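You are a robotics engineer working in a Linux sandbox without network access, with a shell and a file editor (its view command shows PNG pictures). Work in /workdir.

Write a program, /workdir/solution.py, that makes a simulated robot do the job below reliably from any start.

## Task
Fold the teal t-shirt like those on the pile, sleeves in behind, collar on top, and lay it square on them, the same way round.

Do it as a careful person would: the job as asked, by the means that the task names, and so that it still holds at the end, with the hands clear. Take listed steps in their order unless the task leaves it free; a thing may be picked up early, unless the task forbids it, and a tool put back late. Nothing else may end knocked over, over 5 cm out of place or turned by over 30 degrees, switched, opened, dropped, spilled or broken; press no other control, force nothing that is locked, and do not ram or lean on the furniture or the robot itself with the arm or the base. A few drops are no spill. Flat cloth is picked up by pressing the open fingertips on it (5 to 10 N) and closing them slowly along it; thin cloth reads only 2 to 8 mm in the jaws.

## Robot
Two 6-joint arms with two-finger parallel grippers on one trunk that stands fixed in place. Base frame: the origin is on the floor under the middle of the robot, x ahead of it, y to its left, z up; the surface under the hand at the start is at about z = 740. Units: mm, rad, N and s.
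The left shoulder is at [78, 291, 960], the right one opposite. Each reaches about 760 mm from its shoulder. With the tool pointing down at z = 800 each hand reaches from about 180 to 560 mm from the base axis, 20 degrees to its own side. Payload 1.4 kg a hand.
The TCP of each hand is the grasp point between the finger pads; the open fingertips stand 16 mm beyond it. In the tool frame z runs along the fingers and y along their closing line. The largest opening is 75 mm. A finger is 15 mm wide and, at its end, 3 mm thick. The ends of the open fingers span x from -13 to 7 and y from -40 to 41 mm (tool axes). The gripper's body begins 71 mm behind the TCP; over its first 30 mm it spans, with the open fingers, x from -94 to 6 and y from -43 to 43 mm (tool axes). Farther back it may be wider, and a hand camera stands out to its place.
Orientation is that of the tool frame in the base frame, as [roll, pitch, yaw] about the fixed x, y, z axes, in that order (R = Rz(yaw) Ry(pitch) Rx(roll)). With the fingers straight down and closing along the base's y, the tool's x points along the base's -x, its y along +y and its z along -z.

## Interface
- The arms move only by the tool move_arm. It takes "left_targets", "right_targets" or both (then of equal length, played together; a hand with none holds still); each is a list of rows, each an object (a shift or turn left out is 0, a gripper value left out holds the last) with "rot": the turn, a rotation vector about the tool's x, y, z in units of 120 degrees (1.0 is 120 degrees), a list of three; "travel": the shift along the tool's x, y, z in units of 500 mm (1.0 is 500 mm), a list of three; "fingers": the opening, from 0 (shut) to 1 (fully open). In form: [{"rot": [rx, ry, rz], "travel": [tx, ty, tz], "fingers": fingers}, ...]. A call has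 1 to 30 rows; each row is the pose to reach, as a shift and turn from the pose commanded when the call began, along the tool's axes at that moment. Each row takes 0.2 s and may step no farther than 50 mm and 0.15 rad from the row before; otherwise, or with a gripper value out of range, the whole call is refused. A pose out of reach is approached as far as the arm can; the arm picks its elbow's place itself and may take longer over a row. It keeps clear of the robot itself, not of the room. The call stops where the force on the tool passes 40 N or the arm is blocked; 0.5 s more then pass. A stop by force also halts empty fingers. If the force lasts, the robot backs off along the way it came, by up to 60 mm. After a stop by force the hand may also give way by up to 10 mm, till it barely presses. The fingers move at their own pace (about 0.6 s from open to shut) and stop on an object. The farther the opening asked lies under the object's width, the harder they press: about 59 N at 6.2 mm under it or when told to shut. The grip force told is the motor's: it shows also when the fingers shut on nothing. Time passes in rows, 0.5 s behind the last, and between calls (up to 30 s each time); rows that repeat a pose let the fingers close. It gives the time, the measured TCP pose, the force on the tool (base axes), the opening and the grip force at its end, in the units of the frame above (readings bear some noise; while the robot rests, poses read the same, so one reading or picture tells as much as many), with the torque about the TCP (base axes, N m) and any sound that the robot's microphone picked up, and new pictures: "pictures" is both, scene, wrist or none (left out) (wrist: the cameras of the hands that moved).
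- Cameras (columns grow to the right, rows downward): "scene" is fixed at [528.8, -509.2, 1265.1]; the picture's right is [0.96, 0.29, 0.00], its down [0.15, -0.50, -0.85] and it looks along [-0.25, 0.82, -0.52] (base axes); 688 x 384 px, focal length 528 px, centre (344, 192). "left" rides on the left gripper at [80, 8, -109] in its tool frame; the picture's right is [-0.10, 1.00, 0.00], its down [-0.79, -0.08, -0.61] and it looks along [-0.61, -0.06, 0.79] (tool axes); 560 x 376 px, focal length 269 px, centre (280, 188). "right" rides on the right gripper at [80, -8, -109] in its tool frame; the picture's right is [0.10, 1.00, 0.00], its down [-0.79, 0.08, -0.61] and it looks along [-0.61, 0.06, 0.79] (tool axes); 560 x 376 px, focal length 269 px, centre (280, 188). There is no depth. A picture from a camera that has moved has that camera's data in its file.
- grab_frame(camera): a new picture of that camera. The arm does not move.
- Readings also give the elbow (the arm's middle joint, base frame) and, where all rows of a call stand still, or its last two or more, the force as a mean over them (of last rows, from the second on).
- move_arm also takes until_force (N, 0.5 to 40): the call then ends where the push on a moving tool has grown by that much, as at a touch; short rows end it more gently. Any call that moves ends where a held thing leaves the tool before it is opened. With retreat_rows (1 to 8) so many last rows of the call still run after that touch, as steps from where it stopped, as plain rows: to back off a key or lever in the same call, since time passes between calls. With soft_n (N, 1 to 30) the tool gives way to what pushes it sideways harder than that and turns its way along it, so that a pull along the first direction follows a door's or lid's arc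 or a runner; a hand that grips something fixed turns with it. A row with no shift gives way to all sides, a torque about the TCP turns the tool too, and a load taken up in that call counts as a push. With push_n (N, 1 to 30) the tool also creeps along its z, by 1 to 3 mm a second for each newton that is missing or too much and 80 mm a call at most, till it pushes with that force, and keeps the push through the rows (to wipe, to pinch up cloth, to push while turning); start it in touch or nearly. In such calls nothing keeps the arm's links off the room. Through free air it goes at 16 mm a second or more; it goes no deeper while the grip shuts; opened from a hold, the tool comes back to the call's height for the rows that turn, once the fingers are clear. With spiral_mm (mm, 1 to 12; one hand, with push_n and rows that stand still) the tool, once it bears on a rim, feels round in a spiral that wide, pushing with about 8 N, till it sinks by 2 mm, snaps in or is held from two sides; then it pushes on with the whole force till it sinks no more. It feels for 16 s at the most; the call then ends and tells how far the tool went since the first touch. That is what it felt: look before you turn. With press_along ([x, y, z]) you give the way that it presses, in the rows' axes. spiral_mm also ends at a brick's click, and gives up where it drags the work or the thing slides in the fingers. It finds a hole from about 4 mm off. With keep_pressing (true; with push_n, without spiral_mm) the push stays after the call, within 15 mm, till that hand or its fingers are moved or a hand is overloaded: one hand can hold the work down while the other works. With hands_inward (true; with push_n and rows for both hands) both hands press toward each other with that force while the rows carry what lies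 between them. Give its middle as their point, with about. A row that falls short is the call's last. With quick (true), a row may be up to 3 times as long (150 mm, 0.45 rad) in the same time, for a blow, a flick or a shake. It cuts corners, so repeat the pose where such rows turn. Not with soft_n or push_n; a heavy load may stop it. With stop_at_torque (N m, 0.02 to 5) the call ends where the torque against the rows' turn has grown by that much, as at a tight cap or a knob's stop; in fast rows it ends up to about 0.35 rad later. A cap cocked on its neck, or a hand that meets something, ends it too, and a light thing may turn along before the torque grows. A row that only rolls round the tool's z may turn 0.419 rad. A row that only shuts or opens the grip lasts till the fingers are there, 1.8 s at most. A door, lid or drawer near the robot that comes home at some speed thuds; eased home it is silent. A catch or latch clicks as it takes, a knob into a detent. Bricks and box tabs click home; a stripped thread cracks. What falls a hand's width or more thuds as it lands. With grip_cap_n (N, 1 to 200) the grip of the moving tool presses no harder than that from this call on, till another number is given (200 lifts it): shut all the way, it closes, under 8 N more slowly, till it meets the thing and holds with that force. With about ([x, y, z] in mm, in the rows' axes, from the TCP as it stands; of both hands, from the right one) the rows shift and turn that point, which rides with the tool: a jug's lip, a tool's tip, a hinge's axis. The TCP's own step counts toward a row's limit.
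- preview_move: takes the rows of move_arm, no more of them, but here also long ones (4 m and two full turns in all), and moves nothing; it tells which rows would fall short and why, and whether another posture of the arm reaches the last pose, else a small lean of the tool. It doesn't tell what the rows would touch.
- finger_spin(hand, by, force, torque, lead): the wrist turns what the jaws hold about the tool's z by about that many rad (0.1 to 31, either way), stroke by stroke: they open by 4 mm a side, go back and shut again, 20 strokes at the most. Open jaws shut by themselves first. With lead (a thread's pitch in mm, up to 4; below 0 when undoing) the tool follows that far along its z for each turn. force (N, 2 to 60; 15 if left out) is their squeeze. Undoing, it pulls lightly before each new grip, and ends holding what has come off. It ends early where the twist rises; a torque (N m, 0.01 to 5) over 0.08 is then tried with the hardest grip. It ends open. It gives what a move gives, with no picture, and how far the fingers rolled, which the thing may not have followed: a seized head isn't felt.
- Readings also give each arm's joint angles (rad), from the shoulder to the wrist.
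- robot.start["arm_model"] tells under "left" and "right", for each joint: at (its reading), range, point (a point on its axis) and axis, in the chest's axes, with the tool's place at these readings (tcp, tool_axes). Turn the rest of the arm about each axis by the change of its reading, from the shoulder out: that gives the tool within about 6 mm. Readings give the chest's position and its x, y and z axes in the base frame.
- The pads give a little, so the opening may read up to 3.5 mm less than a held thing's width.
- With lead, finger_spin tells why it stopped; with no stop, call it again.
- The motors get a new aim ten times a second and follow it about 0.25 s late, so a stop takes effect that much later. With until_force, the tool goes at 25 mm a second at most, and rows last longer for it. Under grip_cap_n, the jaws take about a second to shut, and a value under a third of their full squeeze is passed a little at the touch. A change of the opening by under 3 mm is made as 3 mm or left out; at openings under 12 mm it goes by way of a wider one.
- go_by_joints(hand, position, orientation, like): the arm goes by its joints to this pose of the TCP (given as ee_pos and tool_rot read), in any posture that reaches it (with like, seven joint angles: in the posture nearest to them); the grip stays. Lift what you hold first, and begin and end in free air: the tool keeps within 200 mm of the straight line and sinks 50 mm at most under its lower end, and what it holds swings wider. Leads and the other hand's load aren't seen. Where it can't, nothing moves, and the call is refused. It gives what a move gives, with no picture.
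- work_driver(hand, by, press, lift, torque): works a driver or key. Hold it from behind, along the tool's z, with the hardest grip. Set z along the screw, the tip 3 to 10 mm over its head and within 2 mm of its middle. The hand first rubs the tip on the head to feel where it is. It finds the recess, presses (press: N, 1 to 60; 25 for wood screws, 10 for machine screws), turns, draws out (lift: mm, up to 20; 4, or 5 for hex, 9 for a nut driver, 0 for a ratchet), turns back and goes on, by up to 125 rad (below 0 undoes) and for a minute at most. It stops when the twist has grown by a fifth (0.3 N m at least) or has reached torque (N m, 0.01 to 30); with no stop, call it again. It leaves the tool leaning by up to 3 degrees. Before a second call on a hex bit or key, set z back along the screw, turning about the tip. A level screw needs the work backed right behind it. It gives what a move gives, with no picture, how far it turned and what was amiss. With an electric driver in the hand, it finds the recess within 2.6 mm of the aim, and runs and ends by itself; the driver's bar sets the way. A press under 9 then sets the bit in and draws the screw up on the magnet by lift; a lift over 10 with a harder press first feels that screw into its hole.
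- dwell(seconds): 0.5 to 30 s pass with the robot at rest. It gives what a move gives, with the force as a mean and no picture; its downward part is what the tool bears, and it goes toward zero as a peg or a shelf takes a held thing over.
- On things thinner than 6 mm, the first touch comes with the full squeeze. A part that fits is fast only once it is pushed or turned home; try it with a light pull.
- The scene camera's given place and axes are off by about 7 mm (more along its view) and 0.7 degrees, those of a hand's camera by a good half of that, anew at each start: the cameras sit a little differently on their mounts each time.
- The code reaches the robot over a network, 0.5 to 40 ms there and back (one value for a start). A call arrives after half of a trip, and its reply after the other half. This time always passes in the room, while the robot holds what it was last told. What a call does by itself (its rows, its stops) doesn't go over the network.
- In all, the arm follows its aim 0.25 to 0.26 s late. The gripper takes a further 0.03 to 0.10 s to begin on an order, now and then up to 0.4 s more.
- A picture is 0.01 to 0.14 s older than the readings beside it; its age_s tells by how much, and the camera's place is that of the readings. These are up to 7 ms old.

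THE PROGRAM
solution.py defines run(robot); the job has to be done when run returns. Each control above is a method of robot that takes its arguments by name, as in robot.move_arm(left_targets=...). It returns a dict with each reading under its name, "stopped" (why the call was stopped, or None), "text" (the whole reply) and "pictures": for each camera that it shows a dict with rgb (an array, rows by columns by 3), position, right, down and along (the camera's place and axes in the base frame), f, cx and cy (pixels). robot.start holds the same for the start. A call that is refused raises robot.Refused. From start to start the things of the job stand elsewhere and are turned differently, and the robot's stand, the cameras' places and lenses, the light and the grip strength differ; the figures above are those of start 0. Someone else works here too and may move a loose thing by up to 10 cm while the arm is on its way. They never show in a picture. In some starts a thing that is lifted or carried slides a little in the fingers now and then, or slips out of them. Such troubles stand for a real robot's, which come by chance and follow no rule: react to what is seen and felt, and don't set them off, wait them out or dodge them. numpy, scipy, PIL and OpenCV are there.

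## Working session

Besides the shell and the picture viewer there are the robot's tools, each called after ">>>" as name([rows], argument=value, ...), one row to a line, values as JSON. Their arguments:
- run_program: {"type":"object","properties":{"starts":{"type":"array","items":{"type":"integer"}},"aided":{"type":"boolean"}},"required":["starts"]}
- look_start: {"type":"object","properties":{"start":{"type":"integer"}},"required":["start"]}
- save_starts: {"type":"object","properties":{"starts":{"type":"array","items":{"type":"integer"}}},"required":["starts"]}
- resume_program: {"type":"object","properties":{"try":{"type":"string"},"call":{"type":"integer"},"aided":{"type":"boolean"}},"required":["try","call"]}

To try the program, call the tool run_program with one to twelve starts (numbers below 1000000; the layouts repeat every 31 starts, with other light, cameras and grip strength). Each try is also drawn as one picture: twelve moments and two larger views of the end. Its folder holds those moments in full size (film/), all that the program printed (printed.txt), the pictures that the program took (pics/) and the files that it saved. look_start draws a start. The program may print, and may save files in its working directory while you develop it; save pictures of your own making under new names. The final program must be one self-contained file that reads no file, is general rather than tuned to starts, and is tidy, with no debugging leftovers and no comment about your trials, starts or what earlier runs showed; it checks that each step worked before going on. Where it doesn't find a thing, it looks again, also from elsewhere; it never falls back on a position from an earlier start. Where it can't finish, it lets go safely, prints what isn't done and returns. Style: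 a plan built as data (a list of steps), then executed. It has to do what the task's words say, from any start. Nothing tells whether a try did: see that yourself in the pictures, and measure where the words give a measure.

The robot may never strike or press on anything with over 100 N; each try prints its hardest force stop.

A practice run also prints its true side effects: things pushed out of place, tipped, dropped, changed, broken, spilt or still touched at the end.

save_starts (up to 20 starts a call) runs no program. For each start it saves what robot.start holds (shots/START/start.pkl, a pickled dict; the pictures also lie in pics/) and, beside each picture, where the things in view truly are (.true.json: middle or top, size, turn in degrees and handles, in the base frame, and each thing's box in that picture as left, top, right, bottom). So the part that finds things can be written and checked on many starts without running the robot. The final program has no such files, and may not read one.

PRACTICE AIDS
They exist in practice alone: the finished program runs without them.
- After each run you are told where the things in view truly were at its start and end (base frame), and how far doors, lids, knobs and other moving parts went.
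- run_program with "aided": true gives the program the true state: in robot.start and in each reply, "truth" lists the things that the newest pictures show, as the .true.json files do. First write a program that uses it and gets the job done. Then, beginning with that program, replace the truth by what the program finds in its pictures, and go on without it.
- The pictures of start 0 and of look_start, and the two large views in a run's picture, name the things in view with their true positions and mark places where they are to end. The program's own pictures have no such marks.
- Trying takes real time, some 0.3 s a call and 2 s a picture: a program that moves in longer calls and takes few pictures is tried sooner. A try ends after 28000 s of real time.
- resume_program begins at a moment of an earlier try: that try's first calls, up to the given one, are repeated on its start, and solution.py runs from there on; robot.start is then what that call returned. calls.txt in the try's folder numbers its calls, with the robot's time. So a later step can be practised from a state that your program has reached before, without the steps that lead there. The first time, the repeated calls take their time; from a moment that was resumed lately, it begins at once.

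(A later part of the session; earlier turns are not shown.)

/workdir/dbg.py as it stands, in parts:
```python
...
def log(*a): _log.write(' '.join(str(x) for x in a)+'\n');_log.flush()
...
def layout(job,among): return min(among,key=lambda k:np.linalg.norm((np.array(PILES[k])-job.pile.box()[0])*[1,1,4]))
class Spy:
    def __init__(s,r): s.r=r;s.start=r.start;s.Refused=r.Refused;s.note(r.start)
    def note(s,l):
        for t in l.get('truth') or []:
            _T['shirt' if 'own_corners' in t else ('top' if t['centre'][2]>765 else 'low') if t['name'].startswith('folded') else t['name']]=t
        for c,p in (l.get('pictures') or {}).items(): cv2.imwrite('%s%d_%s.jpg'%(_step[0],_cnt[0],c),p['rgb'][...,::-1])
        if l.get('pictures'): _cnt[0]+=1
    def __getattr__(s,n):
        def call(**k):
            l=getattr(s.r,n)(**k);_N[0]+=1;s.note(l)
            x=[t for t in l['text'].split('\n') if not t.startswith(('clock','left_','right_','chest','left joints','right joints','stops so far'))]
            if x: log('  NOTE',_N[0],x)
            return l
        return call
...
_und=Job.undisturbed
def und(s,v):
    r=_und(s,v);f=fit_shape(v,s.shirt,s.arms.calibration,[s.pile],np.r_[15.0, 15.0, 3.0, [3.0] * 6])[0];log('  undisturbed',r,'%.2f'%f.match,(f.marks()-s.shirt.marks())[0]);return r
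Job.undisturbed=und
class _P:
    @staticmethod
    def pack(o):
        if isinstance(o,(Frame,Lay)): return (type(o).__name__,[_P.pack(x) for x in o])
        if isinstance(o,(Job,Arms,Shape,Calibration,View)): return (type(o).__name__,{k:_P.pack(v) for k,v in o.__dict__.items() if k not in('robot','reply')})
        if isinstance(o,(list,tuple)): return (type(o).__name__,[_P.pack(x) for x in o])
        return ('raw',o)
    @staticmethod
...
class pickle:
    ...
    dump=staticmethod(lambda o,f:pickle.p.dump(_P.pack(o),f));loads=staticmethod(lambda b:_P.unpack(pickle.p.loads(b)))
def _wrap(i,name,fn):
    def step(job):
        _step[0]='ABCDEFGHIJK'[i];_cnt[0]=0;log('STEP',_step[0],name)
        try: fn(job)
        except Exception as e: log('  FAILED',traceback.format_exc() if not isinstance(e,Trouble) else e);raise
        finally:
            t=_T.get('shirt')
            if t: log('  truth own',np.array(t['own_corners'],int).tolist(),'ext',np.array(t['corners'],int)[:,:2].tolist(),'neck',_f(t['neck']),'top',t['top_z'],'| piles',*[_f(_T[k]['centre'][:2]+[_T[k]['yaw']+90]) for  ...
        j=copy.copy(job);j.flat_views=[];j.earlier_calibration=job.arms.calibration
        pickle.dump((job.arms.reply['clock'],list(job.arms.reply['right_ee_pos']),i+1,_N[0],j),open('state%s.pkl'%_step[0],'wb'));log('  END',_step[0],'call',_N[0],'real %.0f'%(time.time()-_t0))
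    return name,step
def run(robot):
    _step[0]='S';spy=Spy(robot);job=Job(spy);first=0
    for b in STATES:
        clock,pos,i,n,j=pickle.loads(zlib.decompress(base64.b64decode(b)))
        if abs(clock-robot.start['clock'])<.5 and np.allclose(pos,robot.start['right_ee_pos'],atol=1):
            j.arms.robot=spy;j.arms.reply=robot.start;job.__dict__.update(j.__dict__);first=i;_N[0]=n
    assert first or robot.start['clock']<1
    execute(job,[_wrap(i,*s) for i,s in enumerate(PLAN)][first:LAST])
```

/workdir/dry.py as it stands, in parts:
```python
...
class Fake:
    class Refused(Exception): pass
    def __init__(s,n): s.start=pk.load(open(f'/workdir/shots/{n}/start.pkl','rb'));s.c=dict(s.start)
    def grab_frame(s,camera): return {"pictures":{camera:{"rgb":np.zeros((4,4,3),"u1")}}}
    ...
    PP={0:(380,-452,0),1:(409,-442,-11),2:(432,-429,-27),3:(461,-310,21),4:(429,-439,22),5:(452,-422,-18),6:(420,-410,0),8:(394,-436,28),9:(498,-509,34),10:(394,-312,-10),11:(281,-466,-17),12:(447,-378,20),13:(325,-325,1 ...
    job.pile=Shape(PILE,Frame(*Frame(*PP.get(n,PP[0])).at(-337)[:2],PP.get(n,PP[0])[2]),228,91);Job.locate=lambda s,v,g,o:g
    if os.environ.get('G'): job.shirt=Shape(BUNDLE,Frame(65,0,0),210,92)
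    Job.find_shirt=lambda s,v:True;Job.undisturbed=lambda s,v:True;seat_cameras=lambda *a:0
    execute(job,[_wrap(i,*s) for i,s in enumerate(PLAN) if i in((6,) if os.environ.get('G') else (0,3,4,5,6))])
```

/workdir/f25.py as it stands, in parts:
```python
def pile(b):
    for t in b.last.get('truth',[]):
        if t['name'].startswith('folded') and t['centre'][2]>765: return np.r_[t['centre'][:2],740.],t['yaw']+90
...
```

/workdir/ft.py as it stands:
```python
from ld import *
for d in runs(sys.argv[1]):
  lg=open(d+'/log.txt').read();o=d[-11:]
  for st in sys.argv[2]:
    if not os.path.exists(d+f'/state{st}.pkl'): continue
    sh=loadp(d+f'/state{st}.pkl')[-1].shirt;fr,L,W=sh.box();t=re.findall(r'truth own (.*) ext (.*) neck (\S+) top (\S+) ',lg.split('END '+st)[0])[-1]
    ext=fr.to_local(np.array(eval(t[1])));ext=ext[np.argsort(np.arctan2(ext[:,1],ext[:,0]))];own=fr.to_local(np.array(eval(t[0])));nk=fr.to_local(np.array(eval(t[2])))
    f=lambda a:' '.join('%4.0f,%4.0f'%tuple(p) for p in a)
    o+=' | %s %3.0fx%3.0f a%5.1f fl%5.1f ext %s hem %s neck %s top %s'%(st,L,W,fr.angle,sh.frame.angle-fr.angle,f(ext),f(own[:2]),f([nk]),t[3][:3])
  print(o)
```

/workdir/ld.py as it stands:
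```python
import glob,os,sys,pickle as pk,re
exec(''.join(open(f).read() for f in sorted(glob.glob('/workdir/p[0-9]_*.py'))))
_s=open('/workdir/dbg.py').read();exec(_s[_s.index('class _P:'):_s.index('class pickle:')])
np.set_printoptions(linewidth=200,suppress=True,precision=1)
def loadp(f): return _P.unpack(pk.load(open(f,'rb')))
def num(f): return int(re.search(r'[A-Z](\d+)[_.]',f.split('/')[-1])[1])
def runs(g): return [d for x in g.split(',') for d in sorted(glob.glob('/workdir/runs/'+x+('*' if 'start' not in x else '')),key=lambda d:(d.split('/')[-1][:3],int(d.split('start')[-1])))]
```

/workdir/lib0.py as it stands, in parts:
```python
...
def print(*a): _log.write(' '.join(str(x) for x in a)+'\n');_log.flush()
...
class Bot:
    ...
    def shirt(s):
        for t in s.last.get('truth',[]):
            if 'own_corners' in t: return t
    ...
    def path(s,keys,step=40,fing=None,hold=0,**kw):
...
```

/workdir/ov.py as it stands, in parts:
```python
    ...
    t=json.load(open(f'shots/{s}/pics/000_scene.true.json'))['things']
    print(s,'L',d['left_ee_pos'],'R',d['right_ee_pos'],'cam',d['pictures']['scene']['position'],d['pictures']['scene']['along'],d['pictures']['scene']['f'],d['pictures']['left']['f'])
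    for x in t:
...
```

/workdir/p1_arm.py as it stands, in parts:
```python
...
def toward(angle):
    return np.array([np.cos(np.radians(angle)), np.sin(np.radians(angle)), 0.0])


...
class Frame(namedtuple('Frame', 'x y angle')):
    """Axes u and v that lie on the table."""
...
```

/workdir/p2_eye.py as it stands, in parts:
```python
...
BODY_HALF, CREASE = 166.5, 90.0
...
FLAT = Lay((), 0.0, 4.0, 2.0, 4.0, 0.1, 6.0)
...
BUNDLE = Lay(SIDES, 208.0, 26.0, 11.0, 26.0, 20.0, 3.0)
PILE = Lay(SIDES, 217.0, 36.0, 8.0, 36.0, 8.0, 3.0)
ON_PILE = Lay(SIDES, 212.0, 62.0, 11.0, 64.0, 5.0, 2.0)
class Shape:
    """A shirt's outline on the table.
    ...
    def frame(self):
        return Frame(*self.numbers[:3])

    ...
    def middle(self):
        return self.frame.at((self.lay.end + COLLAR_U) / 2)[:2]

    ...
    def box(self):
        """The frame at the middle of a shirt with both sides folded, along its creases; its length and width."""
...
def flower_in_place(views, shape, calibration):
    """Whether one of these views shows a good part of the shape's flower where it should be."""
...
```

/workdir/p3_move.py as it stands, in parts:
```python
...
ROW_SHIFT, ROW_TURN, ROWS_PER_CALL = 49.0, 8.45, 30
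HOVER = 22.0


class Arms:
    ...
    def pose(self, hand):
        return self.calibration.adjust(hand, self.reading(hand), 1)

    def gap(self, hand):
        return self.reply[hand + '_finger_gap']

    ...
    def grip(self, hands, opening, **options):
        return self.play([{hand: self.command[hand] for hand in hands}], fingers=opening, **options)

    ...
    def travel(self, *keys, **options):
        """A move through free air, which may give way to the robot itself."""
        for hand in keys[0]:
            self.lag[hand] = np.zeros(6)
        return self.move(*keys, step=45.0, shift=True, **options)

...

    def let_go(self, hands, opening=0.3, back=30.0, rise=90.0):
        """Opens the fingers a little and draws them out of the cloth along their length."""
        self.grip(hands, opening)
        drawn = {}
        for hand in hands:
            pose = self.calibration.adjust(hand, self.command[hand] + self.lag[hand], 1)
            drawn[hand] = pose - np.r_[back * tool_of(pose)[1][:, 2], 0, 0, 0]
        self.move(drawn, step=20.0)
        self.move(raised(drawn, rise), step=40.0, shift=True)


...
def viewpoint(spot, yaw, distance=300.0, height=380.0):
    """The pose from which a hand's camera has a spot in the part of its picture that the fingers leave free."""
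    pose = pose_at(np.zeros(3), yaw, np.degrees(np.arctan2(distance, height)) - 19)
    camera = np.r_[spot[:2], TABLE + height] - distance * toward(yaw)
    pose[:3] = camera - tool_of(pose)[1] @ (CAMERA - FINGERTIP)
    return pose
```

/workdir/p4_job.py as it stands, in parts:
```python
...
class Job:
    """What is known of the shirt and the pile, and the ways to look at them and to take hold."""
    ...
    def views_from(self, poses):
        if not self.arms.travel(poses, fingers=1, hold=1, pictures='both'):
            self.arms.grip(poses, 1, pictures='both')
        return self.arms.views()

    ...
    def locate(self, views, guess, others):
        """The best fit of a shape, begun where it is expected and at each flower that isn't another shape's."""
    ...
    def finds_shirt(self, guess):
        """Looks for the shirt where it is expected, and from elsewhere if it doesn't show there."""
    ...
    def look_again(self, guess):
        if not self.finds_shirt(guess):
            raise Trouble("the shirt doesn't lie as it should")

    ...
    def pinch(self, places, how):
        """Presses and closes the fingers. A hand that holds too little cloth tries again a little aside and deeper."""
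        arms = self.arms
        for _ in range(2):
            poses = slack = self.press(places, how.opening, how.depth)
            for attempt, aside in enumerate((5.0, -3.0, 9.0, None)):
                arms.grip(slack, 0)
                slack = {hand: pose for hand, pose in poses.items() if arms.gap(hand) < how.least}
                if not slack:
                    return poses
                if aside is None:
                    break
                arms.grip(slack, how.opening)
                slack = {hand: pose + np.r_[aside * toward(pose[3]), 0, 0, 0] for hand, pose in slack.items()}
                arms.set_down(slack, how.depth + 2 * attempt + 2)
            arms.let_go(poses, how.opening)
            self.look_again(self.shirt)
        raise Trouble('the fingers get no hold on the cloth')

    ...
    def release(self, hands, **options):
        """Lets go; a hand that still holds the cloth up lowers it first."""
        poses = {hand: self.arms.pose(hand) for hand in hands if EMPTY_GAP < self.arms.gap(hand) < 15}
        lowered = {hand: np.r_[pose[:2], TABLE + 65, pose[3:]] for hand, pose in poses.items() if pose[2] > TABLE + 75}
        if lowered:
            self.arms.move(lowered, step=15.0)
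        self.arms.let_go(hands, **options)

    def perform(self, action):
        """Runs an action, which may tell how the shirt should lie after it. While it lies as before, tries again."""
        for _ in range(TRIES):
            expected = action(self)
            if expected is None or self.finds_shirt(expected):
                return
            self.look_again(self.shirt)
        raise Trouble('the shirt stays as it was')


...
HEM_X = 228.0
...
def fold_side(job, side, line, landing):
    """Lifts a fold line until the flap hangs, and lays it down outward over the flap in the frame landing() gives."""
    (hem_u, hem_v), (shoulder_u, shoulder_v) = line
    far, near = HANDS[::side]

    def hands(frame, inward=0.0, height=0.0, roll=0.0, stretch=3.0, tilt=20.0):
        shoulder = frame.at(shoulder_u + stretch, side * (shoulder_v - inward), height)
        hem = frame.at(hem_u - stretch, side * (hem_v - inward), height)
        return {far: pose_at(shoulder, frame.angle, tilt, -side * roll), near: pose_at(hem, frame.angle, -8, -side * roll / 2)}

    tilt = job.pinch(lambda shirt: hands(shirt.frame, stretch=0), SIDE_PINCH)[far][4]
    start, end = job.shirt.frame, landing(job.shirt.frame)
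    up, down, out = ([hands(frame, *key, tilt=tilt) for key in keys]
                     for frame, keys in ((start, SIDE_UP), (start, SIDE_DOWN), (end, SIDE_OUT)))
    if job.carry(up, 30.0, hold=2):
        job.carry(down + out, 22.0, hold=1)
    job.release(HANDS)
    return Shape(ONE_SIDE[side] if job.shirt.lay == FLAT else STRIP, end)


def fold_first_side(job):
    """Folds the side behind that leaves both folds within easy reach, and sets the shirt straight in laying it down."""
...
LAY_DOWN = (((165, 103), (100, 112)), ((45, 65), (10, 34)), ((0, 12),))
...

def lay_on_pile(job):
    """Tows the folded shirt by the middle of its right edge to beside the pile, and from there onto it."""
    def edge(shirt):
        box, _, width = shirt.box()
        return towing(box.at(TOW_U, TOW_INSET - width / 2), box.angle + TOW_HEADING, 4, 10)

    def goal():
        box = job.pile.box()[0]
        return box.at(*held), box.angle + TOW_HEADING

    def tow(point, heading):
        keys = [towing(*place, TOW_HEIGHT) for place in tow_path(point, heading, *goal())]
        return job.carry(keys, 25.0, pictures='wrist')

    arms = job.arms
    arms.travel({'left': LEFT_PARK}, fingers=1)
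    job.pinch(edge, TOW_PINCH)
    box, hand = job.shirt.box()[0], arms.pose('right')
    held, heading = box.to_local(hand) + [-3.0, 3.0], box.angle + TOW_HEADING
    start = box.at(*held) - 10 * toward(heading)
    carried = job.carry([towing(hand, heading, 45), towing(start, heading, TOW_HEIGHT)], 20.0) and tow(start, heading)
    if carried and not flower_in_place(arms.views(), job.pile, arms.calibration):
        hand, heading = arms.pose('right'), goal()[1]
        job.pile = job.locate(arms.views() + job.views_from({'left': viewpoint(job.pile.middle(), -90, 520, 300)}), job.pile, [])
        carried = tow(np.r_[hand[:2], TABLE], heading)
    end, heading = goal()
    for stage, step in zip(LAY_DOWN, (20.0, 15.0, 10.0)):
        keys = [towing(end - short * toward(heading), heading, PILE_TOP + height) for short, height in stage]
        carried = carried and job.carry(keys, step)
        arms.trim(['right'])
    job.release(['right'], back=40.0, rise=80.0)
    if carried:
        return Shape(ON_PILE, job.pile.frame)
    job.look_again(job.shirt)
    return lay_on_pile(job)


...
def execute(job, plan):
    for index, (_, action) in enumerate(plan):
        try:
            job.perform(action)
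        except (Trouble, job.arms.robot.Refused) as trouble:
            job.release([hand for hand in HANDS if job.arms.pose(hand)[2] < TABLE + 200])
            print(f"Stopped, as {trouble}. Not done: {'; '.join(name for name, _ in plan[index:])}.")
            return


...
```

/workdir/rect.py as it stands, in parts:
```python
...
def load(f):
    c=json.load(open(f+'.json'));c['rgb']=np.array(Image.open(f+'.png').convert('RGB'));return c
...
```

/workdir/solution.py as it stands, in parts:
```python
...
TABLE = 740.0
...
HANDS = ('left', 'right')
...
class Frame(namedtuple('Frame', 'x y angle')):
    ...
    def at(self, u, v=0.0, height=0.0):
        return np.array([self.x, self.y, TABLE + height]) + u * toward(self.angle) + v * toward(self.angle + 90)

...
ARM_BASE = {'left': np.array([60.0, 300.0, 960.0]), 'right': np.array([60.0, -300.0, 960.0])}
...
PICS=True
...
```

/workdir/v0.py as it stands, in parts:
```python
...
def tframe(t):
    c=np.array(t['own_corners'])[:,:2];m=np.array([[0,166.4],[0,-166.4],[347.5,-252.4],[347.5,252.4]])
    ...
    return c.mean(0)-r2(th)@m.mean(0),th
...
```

```bash
cd /workdir && python3 - <<'E'
s=open('p4_job.py').read()
s=s.replace('''            expected = action(self)
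            if expected is None or self.finds_shirt(expected):
                return
''','''            expected = action(self)
            if expected is None or (expected is not self.shirt and self.finds_shirt(expected)):
                return
''')
s=s.replace('''    if carried and not flower_in_place(arms.views(), job.pile, arms.calibration):
        hand, heading = arms.pose('right'), goal()[1]
        job.pile = job.locate(arms.views() + job.views_from({'left': viewpoint(job.pile.middle(), -90, 520, 300)}), job.pile, [])
        carried = tow(np.r_[hand[:2], TABLE], heading)
    end, heading = goal()
''','''    heading = goal()[1]
    if carried and pile_moved(job):
        carried = tow(np.r_[arms.pose('right')[:2], TABLE], heading)
    end, heading = goal()
''')
s=s.replace('''    job.release(['right'], back=40.0, rise=80.0)
    if carried:
        return Shape(ON_PILE, job.pile.frame)
    job.look_again(job.shirt)
    return lay_on_pile(job)
''','''    arrived = np.linalg.norm(arms.pose('right')[:2] - end[:2]) < 60
    job.release(['right'], back=40.0, rise=80.0)
    return Shape(ON_PILE, job.pile.frame) if arrived else job.shirt
''')
s=s.replace('''def lay_on_pile(job):''','''def pile_moved(job):
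    """Whether the towing hand's view, helped by the free hand's, shows the pile at a new place; if so it is updated."""
    views, calibration = job.arms.views(), job.arms.calibration
    if not flower_in_place(views, job.pile, calibration):
        views += job.views_from({'left': viewpoint(job.pile.middle(), -90, 520, 300)})
        found = job.locate(views, job.pile, [])
        if flower_in_place(views, found, calibration) and not flower_in_place(views, job.pile, calibration):
            job.pile = found
            return True
    return False


def lay_on_pile(job):''')
s=s.replace("job.release([hand for hand in HANDS if job.arms.pose(hand)[2] < TABLE + 200])","job.release(HANDS)")
s=s.replace("            arms.let_go(poses, how.opening)\n","            arms.let_go(poses)\n")
open('p4_job.py','w').write(s)
s=open('p3_move.py').read()
s=s.replace('''    def let_go(self, hands, opening=0.3, back=30.0, rise=90.0):
        """Opens the fingers a little and draws them out of the cloth along their length."""
        self.grip(hands, opening)
''','''    def let_go(self, hands, back=30.0, rise=90.0):
        """Opens the fingers a little and draws them out of the cloth along their length."""
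        self.grip(hands, min(1.0, max(0.3, *(self.gap(hand) / FULL_GAP for hand in hands))))
''').replace("HOVER = 22.0\n","HOVER, FULL_GAP = 22.0, 75.0\n")
open('p3_move.py','w').write(s)
s=open('dbg.py').read()
import pickle,numpy as np
ST={n:[round(float(x)) for x in np.r_[d['left_ee_pos'],d['right_ee_pos']]] for n in range(31) for d in [pickle.load(open(f'shots/{n}/start.pkl','rb'))]}
a=s.index('PILES={');b=s.index('class Spy')
s=s[:a]+'STARTS=%r\ndef layout(st): return min(STARTS,key=lambda k:np.linalg.norm(np.r_[st["left_ee_pos"],st["right_ee_pos"]]-STARTS[k]))\n'%ST+s[b:]
a=s.index('def und(s,v):');b=s.index('Job.undisturbed=und')
s=s[:a]+"def und(s,v):\n    r=_und(s,v);log('  undisturbed',r);return r\n"+s[b:]
s=s.replace("Job.undisturbed=und\n","Job.undisturbed=und\n_pm=pile_moved\ndef pile_moved(job):\n    log('  pile in place',flower_in_place(job.arms.views(),job.pile,job.arms.calibration));r=_pm(job);log('  pile moved',r)\n    if PICS and WATCHING: job.arms.travel({'left':viewpoint(job.pile.box()[0].at(0,60),-80,470,230)});WATCH[0]=1\n    return r\nWATCHING=globals().get('WATCHING',0)\n")
s=s.replace("try: fn(job)","try: _perform(job,fn)").replace("def _wrap(i,name,fn):","_perform=Job.perform;Job.perform=lambda s,a:a(s)\ndef _wrap(i,name,fn):")
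s=s.replace("    assert first or robot.start['clock']<1\n","    assert first or robot.start['clock']<1\n    if 'variant' in globals(): log('  variant',variant(layout(robot.start) if not first else None))\n")
s=s.replace("j=copy.copy(job);j.flat_views=[]","j=copy.copy(job);j.flat_views=[]")
open('dbg.py','w').write(s)
s=open('gv.py').read().replace("stateG","stateH").replace("[G-K]","[H-K]");open('gv.py','w').write(s)
s=open('dry.py').read()
s=s.replace("Shape(PILE,Frame(*Frame(*PP.get(n,PP[0])).at(-337)[:2],PP.get(n,PP[0])[2]),228,91)","Shape(PILE,Frame(*Frame(*PP.get(n,PP[0])).at(-332)[:2],PP.get(n,PP[0])[2]))").replace("Shape(BUNDLE,Frame(65,0,0),210,92)","Shape(BUNDLE,Frame(65,0,0))")
s=s.replace("Job.find_shirt=lambda s,v:True;","Job.spots_shirt=lambda s,v,g:[setattr(s,'shirt',g)];flower_in_place=lambda *a:True;").replace("i in((6,) if os.environ.get('G') else (0,3,4,5,6))","i in((7,8) if os.environ.get('G') else (0,3,4,5,7,8))")
open('dry.py','w').write(s)
E
cat > x2.py <<'E'

WATCHING=1
def variant(n):
    global LAY_DOWN
    k=[1,3,5,6,7,10,14,15,17,19,20,21].index(n)%2
    if k: LAY_DOWN=(((165,103),(120,122),(77,135)),((57,100),(34,60),(14,28)),((0,12),))
    return 'AB'[k]
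E
./mk.py x=x2.py && python3 - <<'E'
import sys;sys.path.insert(0,'/workdir')
from ld import *
import json
from v0 import tframe
for n in range(31):
    t=[t for t in json.load(open(f'/workdir/shots/{n}/pics/000_left.true.json'))['things'] if 'own_corners' in t][0];o,a=tframe(t);a=np.degrees(a)
    near=max(HEM_X,190+BODY_HALF*abs(np.sin(np.radians(a))));o=np.array(o)
    if o[0]-near>=25: o=o-(o[0]-near)*toward(.9*a)[:2];a*=1.12
    class J: shirt=Shape(FLAT,Frame(*o,a))
    fold_side=lambda job,side,line,l:(side,l(job.shirt.frame),np.linalg.norm((job.shirt.frame.at(392,side*80)-ARM_BASE[HANDS[::side][0]])[:2]))
    s,e,r=fold_first_side(J);print(n,np.round(J.shirt.frame),'LR'[s<0],'land %.0f reach %.0f'%(e.y,r),end=' | ' if n%3<2 else '\n')
E
time python3 dry.py 20 && grep -v "locate\|truth" /tmp/d/log.txt | cut -c1-150 | tail -62
```

```text
0 states
   c5 t9 [D-1]  | l 619,92,784,8,31,-0 lag 0,-0,0,0,0,-0 F-0,0,1 g41.2 | r 262,33,784,9,-7,-0 lag 0,0,0,0,0,0 F0,0,1 g41.2
   c6 t10   | l 619,92,762,9,29,-0 lag 0,-0,0,0,0,-0 F-0,0,1 g41.2 | r 262,33,762,9,-8,-0 lag 0,0,0,0,0,0 F0,0,1 g41.2
   c7 t11   | l 619,92,722,9,29,-0 lag 0,-0,0,0,0,0 F-0,0,1 g41.2 | r 262,33,722,9,-8,-0 lag 0,0,0,0,0,0 F0,0,1 g41.2
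   c8 t12 [D-1]  | l 619,92,722,9,29,-0 lag 0,-0,0,0,0,0 F-0,0,1 g4.0 | r 262,33,722,9,-8,-0 lag 0,0,0,0,0,0 F0,0,1 g4.0
   c9 t15 [D-1]  | l 645,-55,929,3,58,-12 lag 0,-0,0,0,0,0 F-0,0,1 g4.0 | r 283,-116,930,9,-1,2 lag 0,0,0,0,0,0 F0,0,1 g4.0
   c10 t19 [D-1]  | l 623,108,748,0,31,-26 lag 0,-0,0,0,0,0 F-0,0,1 g4.0 | r 255,106,748,-1,-8,-9 lag 0,0,0,0,0,0 F0,0,1 g4.0
   c11 t20   | l 623,108,748,0,31,-26 lag 0,-0,0,0,0,0 F-0,0,1 g22.5 | r 255,106,748,-1,-8,-9 lag 0,0,0,0,0,0 F0,0,1 g22.5
   c12 t21   | l 607,119,771,0,32,-26 lag 0,-0,0,-0,0,0 F-0,0,1 g22.5 | r 259,111,778,-1,-7,-7 lag 0,0,0,-0,0,0 F0,0,1 g22.5
   c13 t22   | l 606,121,862,0,33,-27 lag 0,-0,0,-0,0,0 F-0,0,1 g22.5 | r 259,108,864,-1,-6,-1 lag 0,0,0,0,0,0 F0,0,1 g22.5
   c14 t24 [D-1]  | l 361,169,1029,-60,19,0 lag -0,-0,-0,0,0,0 F-0,0,1 g75.0 | r 361,-144,1029,60,19,-0 lag 0,0,0,0,0,-0 F0,0,1 g75.0
  END D call 14 real 1
STEP E fold the second side and sleeve behind
   c15 t27   | r 613,-83,843,1,34,1 lag 0,0,0,0,0,-0 F0,0,1 g41.2 | l 260,-60,835,1,-13,-1 lag -0,-0,-0,0,0,-0 F-0,0,1 g41.2
   c16 t28 [E-1]  | r 620,-77,784,1,37,0 lag 0,0,0,-0,0,-0 F0,0,1 g41.2 | l 258,-68,784,2,-14,-0 lag -0,-0,-0,0,0,-0 F-0,0,1 g41.2
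   c17 t30   | r 620,-77,762,1,35,0 lag 0,0,0,-0,0,-0 F0,0,1 g41.2 | l 258,-68,762,1,-14,-0 lag -0,-0,-0,-0,0,-0 F-0,0,1 g41.2
   c18 t31   | r 620,-77,722,1,32,-0 lag 0,0,0,-0,0,-0 F0,0,1 g41.2 | l 258,-68,722,1,-12,0 lag 0,-0,-0,-0,0,-0 F-0,0,1 g41.2
   c19 t32 [E-1]  | r 620,-77,722,1,32,-0 lag 0,0,0,-0,0,-0 F0,0,1 g4.0 | l 258,-68,722,1,-12,0 lag 0,-0,-0,-0,0,-0 F-0,0,1 g4.0
   c20 t34 [E-1]  | r 622,73,930,3,54,12 lag 0,0,0,-0,0,0 F0,0,1 g4.0 | l 255,83,930,1,-1,-4 lag -0,-0,-0,-0,0,-0 F-0,0,1 g4.0
   c21 t38 [E-1]  | r 623,-92,748,-0,32,25 lag 0,0,0,-0,0,-0 F0,0,1 g4.0 | l 255,-83,748,0,-8,13 lag 0,-0,-0,0,0,-0 F-0,0,1 g4.0
   c22 t39   | l 255,-83,748,0,-8,13 lag 0,-0,-0,0,0,-0 F-0,0,1 g22.5 | r 623,-92,748,-0,32,25 lag 0,0,0,-0,0,-0 F0,0,1 g22.5
   c23 t40   | l 259,-89,777,0,-8,11 lag 0,-0,-0,0,0,-0 F-0,0,1 g22.5 | r 607,-102,771,-0,32,25 lag 0,0,0,-0,0,-0 F0,0,1 g22.5
   c24 t41   | l 259,-89,865,0,-2,2 lag -0,-0,-0,0,0,-0 F-0,0,1 g22.5 | r 607,-103,861,-0,32,25 lag 0,0,0,0,0,-0 F0,0,1 g22.5
   c25 t43 [E-1]  | l 363,169,1029,-60,19,0 lag -0,0,-0,0,0,0 F-0,0,1 g75.0 | r 363,-144,1029,60,19,-0 lag -0,0,0,-0,0,-0 F0,0,1 g75.0
  END E call 25 real 2
STEP F fold the lower half behind
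   c26 t45   | l 432,85,840,-90,35,0 lag -0,-0,-0,0,0,0 F-0,0,1 g46.5 | r 432,-61,840,90,35,-0 lag 0,0,0,-0,0,-0 F0,0,1 g46.5
   c27 t46 [F-1]  | l 432,85,784,-90,35,0 lag 0,-0,-0,0,0,0 F-0,0,1 g46.5 | r 432,-61,784,90,35,-0 lag 0,0,0,-0,0,-0 F0,0,1 g46.5
   c28 t47   | l 432,85,762,-90,35,0 lag 0,-0,-0,0,0,0 F-0,0,1 g46.5 | r 432,-61,762,90,35,-0 lag 0,0,0,-0,0,-0 F0,0,1 g46.5
   c29 t49   | l 432,85,725,-90,35,0 lag 0,-0,-0,0,0,0 F-0,0,1 g46.5 | r 432,-61,725,90,35,-0 lag 0,0,0,-0,0,-0 F0,0,1 g46.5
   c30 t49 [F-1]  | l 432,85,725,-90,35,0 lag 0,-0,-0,0,0,0 F-0,0,1 g4.0 | r 432,-61,725,90,35,-0 lag 0,0,0,-0,0,-0 F0,0,1 g4.0
   c31 t52 [F-1]  | l 566,89,900,-89,38,4 lag -0,-0,0,0,0,0 F-0,0,1 g4.0 | r 566,-64,900,89,39,-5 lag 0,0,0,-0,0,-0 F0,0,1 g4.0
   c32 t54 [F-1]  | l 367,88,882,-90,35,15 lag 0,-0,-0,0,0,0 F-0,0,1 g4.0 | r 367,-64,882,90,35,-15 lag 0,0,0,-0,0,-0 F0,0,1 g4.0
   c33 t57 [F-1]  | l 292,88,754,-90,34,28 lag 0,-0,-0,0,0,0 F-0,0,1 g4.0 | r 292,-64,754,90,34,-28 lag 0,0,-0,-0,0,-0 F0,0,1 g4.0
   c34 t57   | l 292,88,754,-90,34,28 lag 0,-0,-0,0,0,0 F-0,0,1 g22.5 | r 292,-64,754,90,34,-28 lag 0,0,-0,-0,0,-0 F0,0,1 g22.5
   c35 t58   | l 280,105,776,-88,33,20 lag 0,-0,-0,0,0,0 F-0,0,1 g22.5 | r 280,-80,776,88,33,-20 lag 0,0,-0,-0,-0,-0 F0,0,1 g22.5
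   c36 t59   | l 280,105,866,-90,34,28 lag 0,-0,-0,0,0,0 F-0,0,1 g22.5 | r 280,-80,866,90,34,-28 lag 0,0,-0,-0,0,-0 F0,0,1 g22.5
   c37 t61 [F-1]  | l 310,169,1029,-60,19,0 lag -0,0,-0,0,0,0 F-0,0,1 g75.0 | r 310,-144,1029,60,19,-0 lag -0,0,0,-0,0,-0 F0,0,1 g75.0
  END F call 37 real 2
STEP H lay the shirt on the pile
   c38 t63   | l 516,228,946,-90,35,1 lag 0,-0,-0,0,0,0 F-0,0,1 g75.0
   c39 t65   | r 403,-64,844,0,0,10 lag 0,0,0,-0,0,0 F0,0,1 g48.8
   c40 t66 [H-1]  | r 403,-64,788,0,0,10 lag 0,0,0,-0,0,0 F0,0,1 g48.8
   c41 t68   | r 403,-64,766,0,0,10 lag 0,0,0,-0,0,0 F0,0,1 g48.8
   c42 t69   | r 403,-64,729,0,0,10 lag 0,0,0,-0,0,0 F0,0,1 g48.8
   c43 t70 [H-1]  | r 403,-64,729,0,0,10 lag 0,0,0,-0,0,0 F0,0,1 g4.0
   c44 t72 [H-1]  | r 399,-51,875,0,0,20 lag 0,0,0,-0,0,0 F0,0,1 g4.0
   c45 t77 [H-1]  | r 372,-358,875,30,0,20 lag -0,0,-0,0,0,0 F0,0,1 g4.0
  pile in place True
  pile moved False
   c46 t79   | l 342,-62,940,-80,45,0 lag 0,-0,0,0,0,0 F-0,0,1 g75.0
   c48 t81 [H-1]  | r 409,-413,894,30,4,18 lag -0,0,-0,0,0,0 F0,0,1 g4.0
   c50 t83 [H-1]  | r 459,-487,816,30,6,16 lag -0,0,-0,0,0,0 F0,0,1 g4.0
   c52 t84 [H-1]  | r 465,-495,794,30,6,16 lag -0,0,-0,0,0,0 F0,0,1 g4.0
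   c53 t85   | r 465,-495,794,30,6,16 lag -0,0,-0,0,0,0 F0,0,1 g22.5
   c54 t86   | r 466,-507,833,30,9,13 lag -0,0,-0,0,0,0 F0,0,1 g22.5
   c55 t87   | r 466,-506,912,27,11,6 lag -0,0,-0,-0,0,0 F0,0,1 g22.5
   c56 t90 [H-1]  | r 383,-382,1032,-55,9,4 lag -0,0,-0,0,-0,0 F0,0,1 g75.0
   c57 t93 [H-1]  | r 367,-464,1028,35,6,-7 lag -0,0,-0,-0,0,0 F0,0,1 g75.0
   c58 t95 [H-1]  | r 360,-420,1035,-10,11,-1 lag -0,0,-0,-0,0,0 F0,0,1 g75.0
  END H call 58 real 3
STEP I have it square on the pile
  END I call 58 real 3Traceback (most recent call last):
  File "<stdin>", line 11, in <module>
  File "<string>", line 948, in fold_first_side
  File "<string>", line 925, in fold_side
AttributeError: type object 'J' has no attribute 'pinch'

real	0m3.603s
user	0m3.722s
sys	0m0.068s
```

```bash
cd /workdir && python3 - <<'E'
exec(open('/workdir/ld.py').read())
import json
from v0 import tframe
for n in range(31):
    t=[t for t in json.load(open(f'/workdir/shots/{n}/pics/000_left.true.json'))['things'] if 'own_corners' in t][0];o,a=tframe(t);a=np.degrees(a)
    near=max(HEM_X,190+BODY_HALF*abs(np.sin(np.radians(a))));o=np.array(o)
    if o[0]-near>=25: o=o-(o[0]-near)*toward(.9*a)[:2];a*=1.12
    class J: shirt=Shape(FLAT,Frame(*o,a))
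    fold_side=lambda job,side,line,l:(side,l(job.shirt.frame),np.linalg.norm((job.shirt.frame.at(392,side*80)-ARM_BASE[HANDS[::side][0]])[:2]))
    s,e,r=fold_first_side(J);print(n,np.round(J.shirt.frame),'LR'[s<0],'land %.0f reach %.0f'%(e.y,r),end=' | ' if n%3<2 else '\n')
E
echo
```

```text
0 [228. -13.   9.] R land -8 reach 628 | 1 [228.   6.  -4.] L land 4 reach 613 | 2 [251. -30.  -6.] L land 0 reach 660
3 [236.  17.  13.] R land 0 reach 661 | 4 [ 241. -136.    8.] L land 0 reach 636 | 5 [246. -13.  21.] R land -2 reach 679
6 [228. -73.  -3.] L land 0 reach 646 | 7 [ 243. -132.    4.] L land 0 reach 652 | 8 [202.  55.   9.] R land 0 reach 637
9 [ 219. -115.   -0.] L land 0 reach 646 | 10 [225.  52.   5.] R land 0 reach 640 | 11 [205.  15.   3.] R land 0 reach 598
12 [228. 122.   1.] R land 0 reach 662 | 13 [248. -42.  22.] R land -31 reach 669 | 14 [232. 113.  -2.] R land 0 reach 646
15 [220. -52.  18.] R land -43 reach 629 | 16 [ 270. -169.   29.] L land 21 reach 555 | 17 [ 185. -103.    0.] L land 0 reach 609
18 [230. -18.  15.] R land -11 reach 646 | 19 [228. -38.  -4.] L land 0 reach 632 | 20 [245. -50.   9.] L land 12 reach 597
21 [182.  27.  -6.] R land -12 reach 545 | 22 [228.  67.  -0.] R land 0 reach 629 | 23 [230. -62.  15.] L land 41 reach 558
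24 [184. -71.  -2.] L land 0 reach 602 | 25 [213.  68.   1.] R land 0 reach 622 | 26 [243.  -6.  20.] R land 0 reach 678
27 [275. -89.  23.] L land 63 reach 569 | 28 [ 230. -134.   15.] L land 0 reach 586 | 29 [240. 116.  -4.] R land 0 reach 643
30 [ 228. -107.   -3.] L land 0 reach 663 | 
```

>>> run_program(starts=[1,3,5,6,7,10,14,15,17,19,20,21], aided=true)

```text
start 1: the program ran to its end; ended at 158 s after 75 calls; force stops 0; side effects: none; picture: runs/050_start1/film.png
truly, at the start (base frame, mm): teal t-shirt middle [507.0, -10.0, 742.0], its own corners (two of the hem, then the upper outer ends) [[286.0, 170.0, 742.0], [266.0, -163.0, 742.0], [607.0, -269.0, 743.0], [637.0, 235.0, 743.0]], the middle of its top edge [710.0, -22.0, 742.0], 100% lying open; folded teal t-shirt middle [409.0, -442.0, 771.0], turned -101.0 degrees; folded teal t-shirt middle [418.0, -444.0, 750.0], turned -104.0 degrees
truly, at the end (base frame, mm): teal t-shirt middle [404.0, -425.0, 796.0], its own corners (two of the hem, then the upper outer ends) [[468.0, -386.0, 783.0], [438.0, -459.0, 783.0], [461.0, -391.0, 810.0], [454.0, -449.0, 788.0]], the middle of its top edge [506.0, -460.0, 783.0], 27% lying open; folded teal t-shirt middle [409.0, -442.0, 771.0], turned -101.0 degrees; folded teal t-shirt middle [418.0, -444.0, 750.0], turned -104.0 degrees

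start 3: the program ran to its end; ended at 148 s after 64 calls; force stops 0; side effects: none; picture: runs/050_start3/film.png
truly, at the start (base frame, mm): teal t-shirt middle [463.0, 67.0, 742.0], its own corners (two of the hem, then the upper outer ends) [[201.0, 179.0, 742.0], [273.0, -146.0, 742.0], [630.0, -154.0, 743.0], [520.0, 339.0, 743.0]], the middle of its top edge [661.0, 112.0, 742.0], 100% lying open; folded teal t-shirt middle [461.0, -310.0, 771.0], turned -69.0 degrees; folded teal t-shirt middle [469.0, -301.0, 750.0], turned -72.0 degrees
truly, at the end (base frame, mm): teal t-shirt middle [449.0, -303.0, 795.0], its own corners (two of the hem, then the upper outer ends) [[513.0, -236.0, 786.0], [540.0, -319.0, 786.0], [474.0, -244.0, 791.0], [516.0, -334.0, 803.0]], the middle of its top edge [558.0, -274.0, 783.0], 28% lying open; folded teal t-shirt middle [461.0, -310.0, 771.0], turned -69.0 degrees; folded teal t-shirt middle [469.0, -301.0, 750.0], turned -72.0 degrees

start 5: the program ran to its end; ended at 164 s after 75 calls; force stops 0; side effects: none; picture: runs/050_start5/film.png
truly, at the start (base frame, mm): teal t-shirt middle [524.0, 79.0, 742.0], its own corners (two of the hem, then the upper outer ends) [[251.0, 163.0, 742.0], [358.0, -153.0, 742.0], [713.0, -123.0, 743.0], [551.0, 355.0, 743.0]], the middle of its top edge [716.0, 144.0, 742.0], 100% lying open; folded teal t-shirt middle [452.0, -422.0, 771.0], turned -108.0 degrees; folded teal t-shirt middle [461.0, -420.0, 750.0], turned -111.0 degrees
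truly, at the end (base frame, mm): teal t-shirt middle [442.0, -409.0, 797.0], its own corners (two of the hem, then the upper outer ends) [[522.0, -342.0, 770.0], [471.0, -485.0, 784.0], [501.0, -386.0, 796.0], [473.0, -445.0, 799.0]], the middle of its top edge [547.0, -446.0, 783.0], 28% lying open; folded teal t-shirt middle [452.0, -422.0, 771.0], turned -108.0 degrees; folded teal t-shirt middle [461.0, -420.0, 750.0], turned -111.0 degrees

start 6: the program ran to its end; ended at 153 s after 71 calls; force stops 0; side effects: none; picture: runs/050_start6/film.png
truly, at the start (base frame, mm): teal t-shirt middle [518.0, -87.0, 742.0], its own corners (two of the hem, then the upper outer ends) [[295.0, 90.0, 742.0], [279.0, -242.0, 742.0], [620.0, -345.0, 743.0], [645.0, 159.0, 743.0]], the middle of its top edge [721.0, -97.0, 742.0], 100% lying open; folded teal t-shirt middle [420.0, -410.0, 771.0], turned -90.0 degrees; folded teal t-shirt middle [430.0, -407.0, 750.0], turned -92.0 degrees
truly, at the end (base frame, mm): teal t-shirt middle [406.0, -396.0, 795.0], its own corners (two of the hem, then the upper outer ends) [[494.0, -353.0, 785.0], [466.0, -450.0, 783.0], [448.0, -344.0, 798.0], [451.0, -446.0, 800.0]], the middle of its top edge [523.0, -395.0, 783.0], 27% lying open; folded teal t-shirt middle [420.0, -410.0, 771.0], turned -90.0 degrees; folded teal t-shirt middle [430.0, -407.0, 750.0], turned -92.0 degrees

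start 7: the program ran to its end; ended at 156 s after 64 calls; force stops 0; side effects: none; picture: runs/050_start7/film.png
truly, at the start (base frame, mm): teal t-shirt middle [474.0, -114.0, 742.0], its own corners (two of the hem, then the upper outer ends) [[230.0, 34.0, 742.0], [256.0, -298.0, 742.0], [608.0, -356.0, 743.0], [569.0, 147.0, 743.0]], the middle of its top edge [676.0, -98.0, 742.0], 100% lying open
truly, at the end (base frame, mm): teal t-shirt middle [368.0, -563.0, 795.0], its own corners (two of the hem, then the upper outer ends) [[420.0, -462.0, 783.0], [448.0, -570.0, 792.0], [401.0, -489.0, 800.0], [442.0, -583.0, 793.0]], the middle of its top edge [474.0, -524.0, 783.0], 27% lying open; folded teal t-shirt middle [388.0, -578.0, 771.0], turned -63.0 degrees; folded teal t-shirt middle [394.0, -574.0, 750.0], turned -66.0 degrees

start 10: the program ran to its end; ended at 139 s after 64 calls; force stops 0; side effects: none; picture: runs/050_start10/film.png
truly, at the start (base frame, mm): teal t-shirt middle [456.0, 73.0, 742.0], its own corners (two of the hem, then the upper outer ends) [[211.0, 218.0, 742.0], [240.0, -113.0, 742.0], [592.0, -169.0, 743.0], [548.0, 334.0, 743.0]], the middle of its top edge [658.0, 90.0, 742.0], 100% lying open; folded teal t-shirt middle [394.0, -312.0, 771.0], turned -100.0 degrees; folded teal t-shirt middle [404.0, -315.0, 750.0], turned -103.0 degrees
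truly, at the end (base frame, mm): teal t-shirt middle [390.0, -301.0, 797.0], its own corners (two of the hem, then the upper outer ends) [[451.0, -272.0, 783.0], [442.0, -356.0, 784.0], [448.0, -265.0, 804.0], [423.0, -360.0, 806.0]], the middle of its top edge [486.0, -307.0, 783.0], 26% lying open; folded teal t-shirt middle [394.0, -312.0, 771.0], turned -100.0 degrees; folded teal t-shirt middle [404.0, -315.0, 750.0], turned -103.0 degrees

start 14: the program ran to its end; ended at 135 s after 64 calls; force stops 0; side effects: none; picture: runs/050_start14/film.png
truly, at the start (base frame, mm): teal t-shirt middle [464.0, 105.0, 742.0], its own corners (two of the hem, then the upper outer ends) [[239.0, 279.0, 742.0], [227.0, -54.0, 742.0], [570.0, -151.0, 743.0], [588.0, 353.0, 743.0]], the middle of its top edge [667.0, 98.0, 742.0], 100% lying open; folded teal t-shirt middle [373.0, -301.0, 771.0], turned -83.0 degrees; folded teal t-shirt middle [385.0, -292.0, 750.0], turned -86.0 degrees
truly, at the end (base frame, mm): teal t-shirt middle [363.0, -293.0, 796.0], its own corners (two of the hem, then the upper outer ends) [[428.0, -207.0, 783.0], [435.0, -313.0, 783.0], [391.0, -241.0, 798.0], [422.0, -338.0, 806.0]], the middle of its top edge [475.0, -292.0, 785.0], 28% lying open; folded teal t-shirt middle [373.0, -301.0, 771.0], turned -83.0 degrees; folded teal t-shirt middle [385.0, -292.0, 750.0], turned -86.0 degrees

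start 15: the program ran to its end; ended at 145 s after 64 calls; force stops 0; side effects: none; picture: runs/050_start15/film.png
truly, at the start (base frame, mm): teal t-shirt middle [442.0, 18.0, 742.0], its own corners (two of the hem, then the upper outer ends) [[171.0, 107.0, 742.0], [271.0, -210.0, 742.0], [627.0, -188.0, 743.0], [475.0, 293.0, 743.0]], the middle of its top edge [635.0, 79.0, 742.0], 100% lying open; folded teal t-shirt middle [451.0, -367.0, 771.0], turned -106.0 degrees; folded teal t-shirt middle [460.0, -366.0, 750.0], turned -109.0 degrees
truly, at the end (base frame, mm): teal t-shirt middle [448.0, -350.0, 797.0], its own corners (two of the hem, then the upper outer ends) [[508.0, -326.0, 783.0], [496.0, -404.0, 783.0], [497.0, -328.0, 802.0], [476.0, -423.0, 810.0]], the middle of its top edge [550.0, -381.0, 784.0], 26% lying open; folded teal t-shirt middle [451.0, -367.0, 771.0], turned -106.0 degrees; folded teal t-shirt middle [460.0, -366.0, 750.0], turned -109.0 degrees

start 17: the program ran to its end; ended at 137 s after 64 calls; force stops 0; side effects: none; picture: runs/050_start17/film.png
truly, at the start (base frame, mm): teal t-shirt middle [417.0, -103.0, 742.0], its own corners (two of the hem, then the upper outer ends) [[185.0, 63.0, 742.0], [186.0, -270.0, 742.0], [532.0, -355.0, 743.0], [531.0, 150.0, 743.0]], the middle of its top edge [620.0, -102.0, 742.0], 100% lying open
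truly, at the end (base frame, mm): teal t-shirt middle [325.0, -527.0, 795.0], its own corners (two of the hem, then the upper outer ends) [[410.0, -537.0, 783.0], [370.0, -590.0, 784.0], [399.0, -509.0, 798.0], [344.0, -596.0, 804.0]], the middle of its top edge [416.0, -588.0, 783.0], 27% lying open; folded teal t-shirt middle [329.0, -536.0, 771.0], turned -116.0 degrees; folded teal t-shirt middle [338.0, -532.0, 750.0], turned -119.0 degrees

start 19: the program ran to its end; ended at 154 s after 74 calls; force stops 0; side effects: none; picture: runs/050_start19/film.png
truly, at the start (base frame, mm): teal t-shirt middle [521.0, -55.0, 742.0], its own corners (two of the hem, then the upper outer ends) [[300.0, 125.0, 742.0], [280.0, -207.0, 742.0], [620.0, -314.0, 743.0], [651.0, 189.0, 743.0]], the middle of its top edge [724.0, -68.0, 742.0], 100% lying open
truly, at the end (base frame, mm): teal t-shirt middle [486.0, -577.0, 796.0], its own corners (two of the hem, then the upper outer ends) [[558.0, -541.0, 783.0], [543.0, -644.0, 785.0], [553.0, -558.0, 810.0], [515.0, -640.0, 803.0]], the middle of its top edge [555.0, -626.0, 783.0], 27% lying open; folded teal t-shirt middle [480.0, -586.0, 771.0], turned -102.0 degrees; folded teal t-shirt middle [490.0, -588.0, 750.0], turned -104.0 degrees
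Stopped, as the shirt doesn't lie square on the pile. Not done: have it square on the pile.

start 20: the program ran to its end; ended at 153 s after 68 calls; force stops 0; side effects: none; picture: runs/050_start20/film.png
truly, at the start (base frame, mm): teal t-shirt middle [474.0, -13.0, 742.0], its own corners (two of the hem, then the upper outer ends) [[219.0, 114.0, 742.0], [272.0, -214.0, 742.0], [628.0, -244.0, 743.0], [547.0, 254.0, 743.0]], the middle of its top edge [674.0, 19.0, 742.0], 100% lying open; folded teal t-shirt middle [429.0, -432.0, 771.0], turned -60.0 degrees; folded teal t-shirt middle [435.0, -427.0, 750.0], turned -62.0 degrees
truly, at the end (base frame, mm): teal t-shirt middle [416.0, -426.0, 793.0], its own corners (two of the hem, then the upper outer ends) [[450.0, -298.0, 762.0], [500.0, -456.0, 783.0], [445.0, -360.0, 796.0], [479.0, -401.0, 783.0]], the middle of its top edge [523.0, -383.0, 783.0], 30% lying open; folded teal t-shirt middle [429.0, -432.0, 771.0], turned -60.0 degrees; folded teal t-shirt middle [435.0, -427.0, 750.0], turned -62.0 degrees

start 21: the program ran to its end; ended at 134 s after 64 calls; force stops 0; side effects: none; picture: runs/050_start21/film.png
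truly, at the start (base frame, mm): teal t-shirt middle [413.0, 3.0, 742.0], its own corners (two of the hem, then the upper outer ends) [[199.0, 192.0, 742.0], [166.0, -139.0, 742.0], [502.0, -259.0, 743.0], [552.0, 243.0, 743.0]], the middle of its top edge [615.0, -17.0, 742.0], 100% lying open; folded teal t-shirt middle [373.0, -413.0, 771.0], turned -101.0 degrees; folded teal t-shirt middle [383.0, -415.0, 750.0], turned -103.0 degrees
truly, at the end (base frame, mm): teal t-shirt middle [367.0, -395.0, 797.0], its own corners (two of the hem, then the upper outer ends) [[426.0, -327.0, 785.0], [406.0, -456.0, 783.0], [421.0, -392.0, 782.0], [414.0, -446.0, 805.0]], the middle of its top edge [458.0, -427.0, 790.0], 27% lying open; folded teal t-shirt middle [373.0, -413.0, 771.0], turned -101.0 degrees; folded teal t-shirt middle [383.0, -415.0, 750.0], turned -103.0 degrees
```

```bash
cd /workdir; python3 gv.py '050*' 4; python3 ft.py '050*' F; grep -h "undisturbed\|pile in place\|pile moved" runs/050*/log.txt | sort | uniq -c; grep -h NOTE runs/050*/log.txt | cut -c1-200
```

```text
/050_start1 ext [[-111, -57], [81, -87], [97, 107], [-103, 104]] neck [99.  1.] fit [9. 0.] ang -1.3 fl -3.6 pile err [ 3.8  2.2 -0.7]
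/050_start3 ext [[-102, 105], [-101, -61], [83, -89], [113, 85]] neck [103.  -1.] fit [6. 5.] ang -2.8 fl -3.4 pile err [ 1.  -0.1 -0.7]
/050_start5 ext [[-103, -74], [73, -90], [91, 100], [-102, 103]] neck [98.  7.] fit [2. 4.] ang 0.0 fl -0.8 pile err [ 5.8 -0.4 -0.6]
/050_start6 ext [[-114, 96], [-110, -74], [98, -67], [99, 105]] neck [103.  15.] fit [5. 9.] ang -0.8 fl 0.7 pile err [4.2 1.5 0.4]
/050_start7 ext [[-99, 108], [-104, -52], [90, -81], [95, 109]] neck [101.   9.] fit [-3. 13.] ang -0.1 fl -2.2 pile err [ 7.4 -2.6  0.1]
050_start10 ext [[-98, -68], [85, -78], [103, 97], [-104, 96]] neck [90. 21.] fit [6. 3.] ang 0.1 fl -1.1 pile err [ 3.4  2.3 -0.5]
050_start14 ext [[-111, 90], [-89, -72], [90, -92], [94, 95]] neck [102.  -3.] fit [-3.  5.] ang 0.1 fl -1.4 pile err [ 5.8  1.3 -0.9]
050_start15 ext [[-82, -69], [77, -85], [98, 91], [-98, 108]] neck [99. 14.] fit [-2.  2.] ang -2.2 fl -3.5 pile err [ 4.4  2.3 -1. ]
050_start17 ext [[-109, -58], [76, -102], [104, 90], [-92, 100]] neck [101.  -9.] fit [-0. -2.] ang -2.8 fl -5.5 pile err [-0.9 -0.1 -1.2]
050_start19 ext [[-101, -56], [81, -111], [114, 80], [-81, 111]] neck [ 82. -24.] fit [18. -3.] ang -7.5 fl -10.5 pile err [-0.5  2.4  0.5]
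050_start20 ext [[-97, 101], [-114, -59], [88, -95], [96, 104]] neck [106.  -5.] fit [1. 6.] ang -1.3 fl -2.4 pile err [ 1.9 -4.3  0. ]
050_start21 ext [[-101, -72], [76, -93], [89, 99], [-93, 115]] neck [86.  2.] fit [-4.  3.] ang -4.8 fl -2.5 pile err [ 1.1  1.  -0.1]
/050_start1 | F 237x185 a -1.5 fl -0.8 ext -118, -76   91, -91   93,  95 -116,  86 hem   23,  30   19, -18 neck   98,  -1 top 775
/050_start3 | F 238x183 a  3.5 fl -0.7 ext -115, -76   88, -95  104,  86 -111,  84 hem   65,  37   64, -43 neck  104,   1 top 776
/050_start5 | F 231x185 a  2.0 fl  2.2 ext -106, -84   85, -95   90,  92 -113,  79 hem   24,  31   16, -45 neck  105,   1 top 783
/050_start6 | F 241x184 a -0.2 fl  1.7 ext -119, -82   98, -83  100,  88 -117,  85 hem   62,  31   50, -45 neck  103,  -1 top 776
/050_start7 | F 242x177 a  0.1 fl  0.6 ext -122, -76   98, -89   90, 100 -111,  86 hem   63,  28   55, -34 neck  103,   5 top 777
050_start10 | F 239x183 a  4.9 fl  2.4 ext -120, -74   89, -95   99,  88 -111,  86 hem   33,  24   44, -37 neck  100,  12 top 776
050_start14 | F 239x182 a  1.4 fl -0.7 ext -117, -81   90, -99   97,  84 -120,  80 hem   28,  30   33, -33 neck  100,  -5 top 774
050_start15 | F 236x181 a  4.3 fl  1.5 ext -113, -87   86,-100   84,  93 -113,  83 hem   28,  23   18, -18 neck   96,   5 top 776
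050_start17 | F 238x178 a  0.7 fl  0.6 ext -110, -81   90, -95   93,  92 -111,  84 hem   62,  21   58, -34 neck  100,   1 top 777
050_start19 | F 242x182 a -1.9 fl  0.9 ext -114, -84   99, -94   93,  93 -121,  84 hem   57,  31   60, -36 neck  103,   2 top 778
050_start20 | F 244x184 a -0.3 fl -1.2 ext -120, -77   96, -93   95,  94 -121,  73 hem   58,  59   52, -45 neck  101,   4 top 780
050_start21 | F 237x193 a  6.9 fl  0.8 ext -117, -86   91,-102   88, 103 -104,  91 hem   15,  17   26, -43 neck  102,   6 top 780
     12   pile in place True
     12   pile moved False
      6   undisturbed False
     49   undisturbed True
  NOTE 15 ['right hand out of reach, approached as far as the arm can: row 2 (row 2: the arm would meet the other arm; short by 14.0 mm and 0.0 rad)']
```

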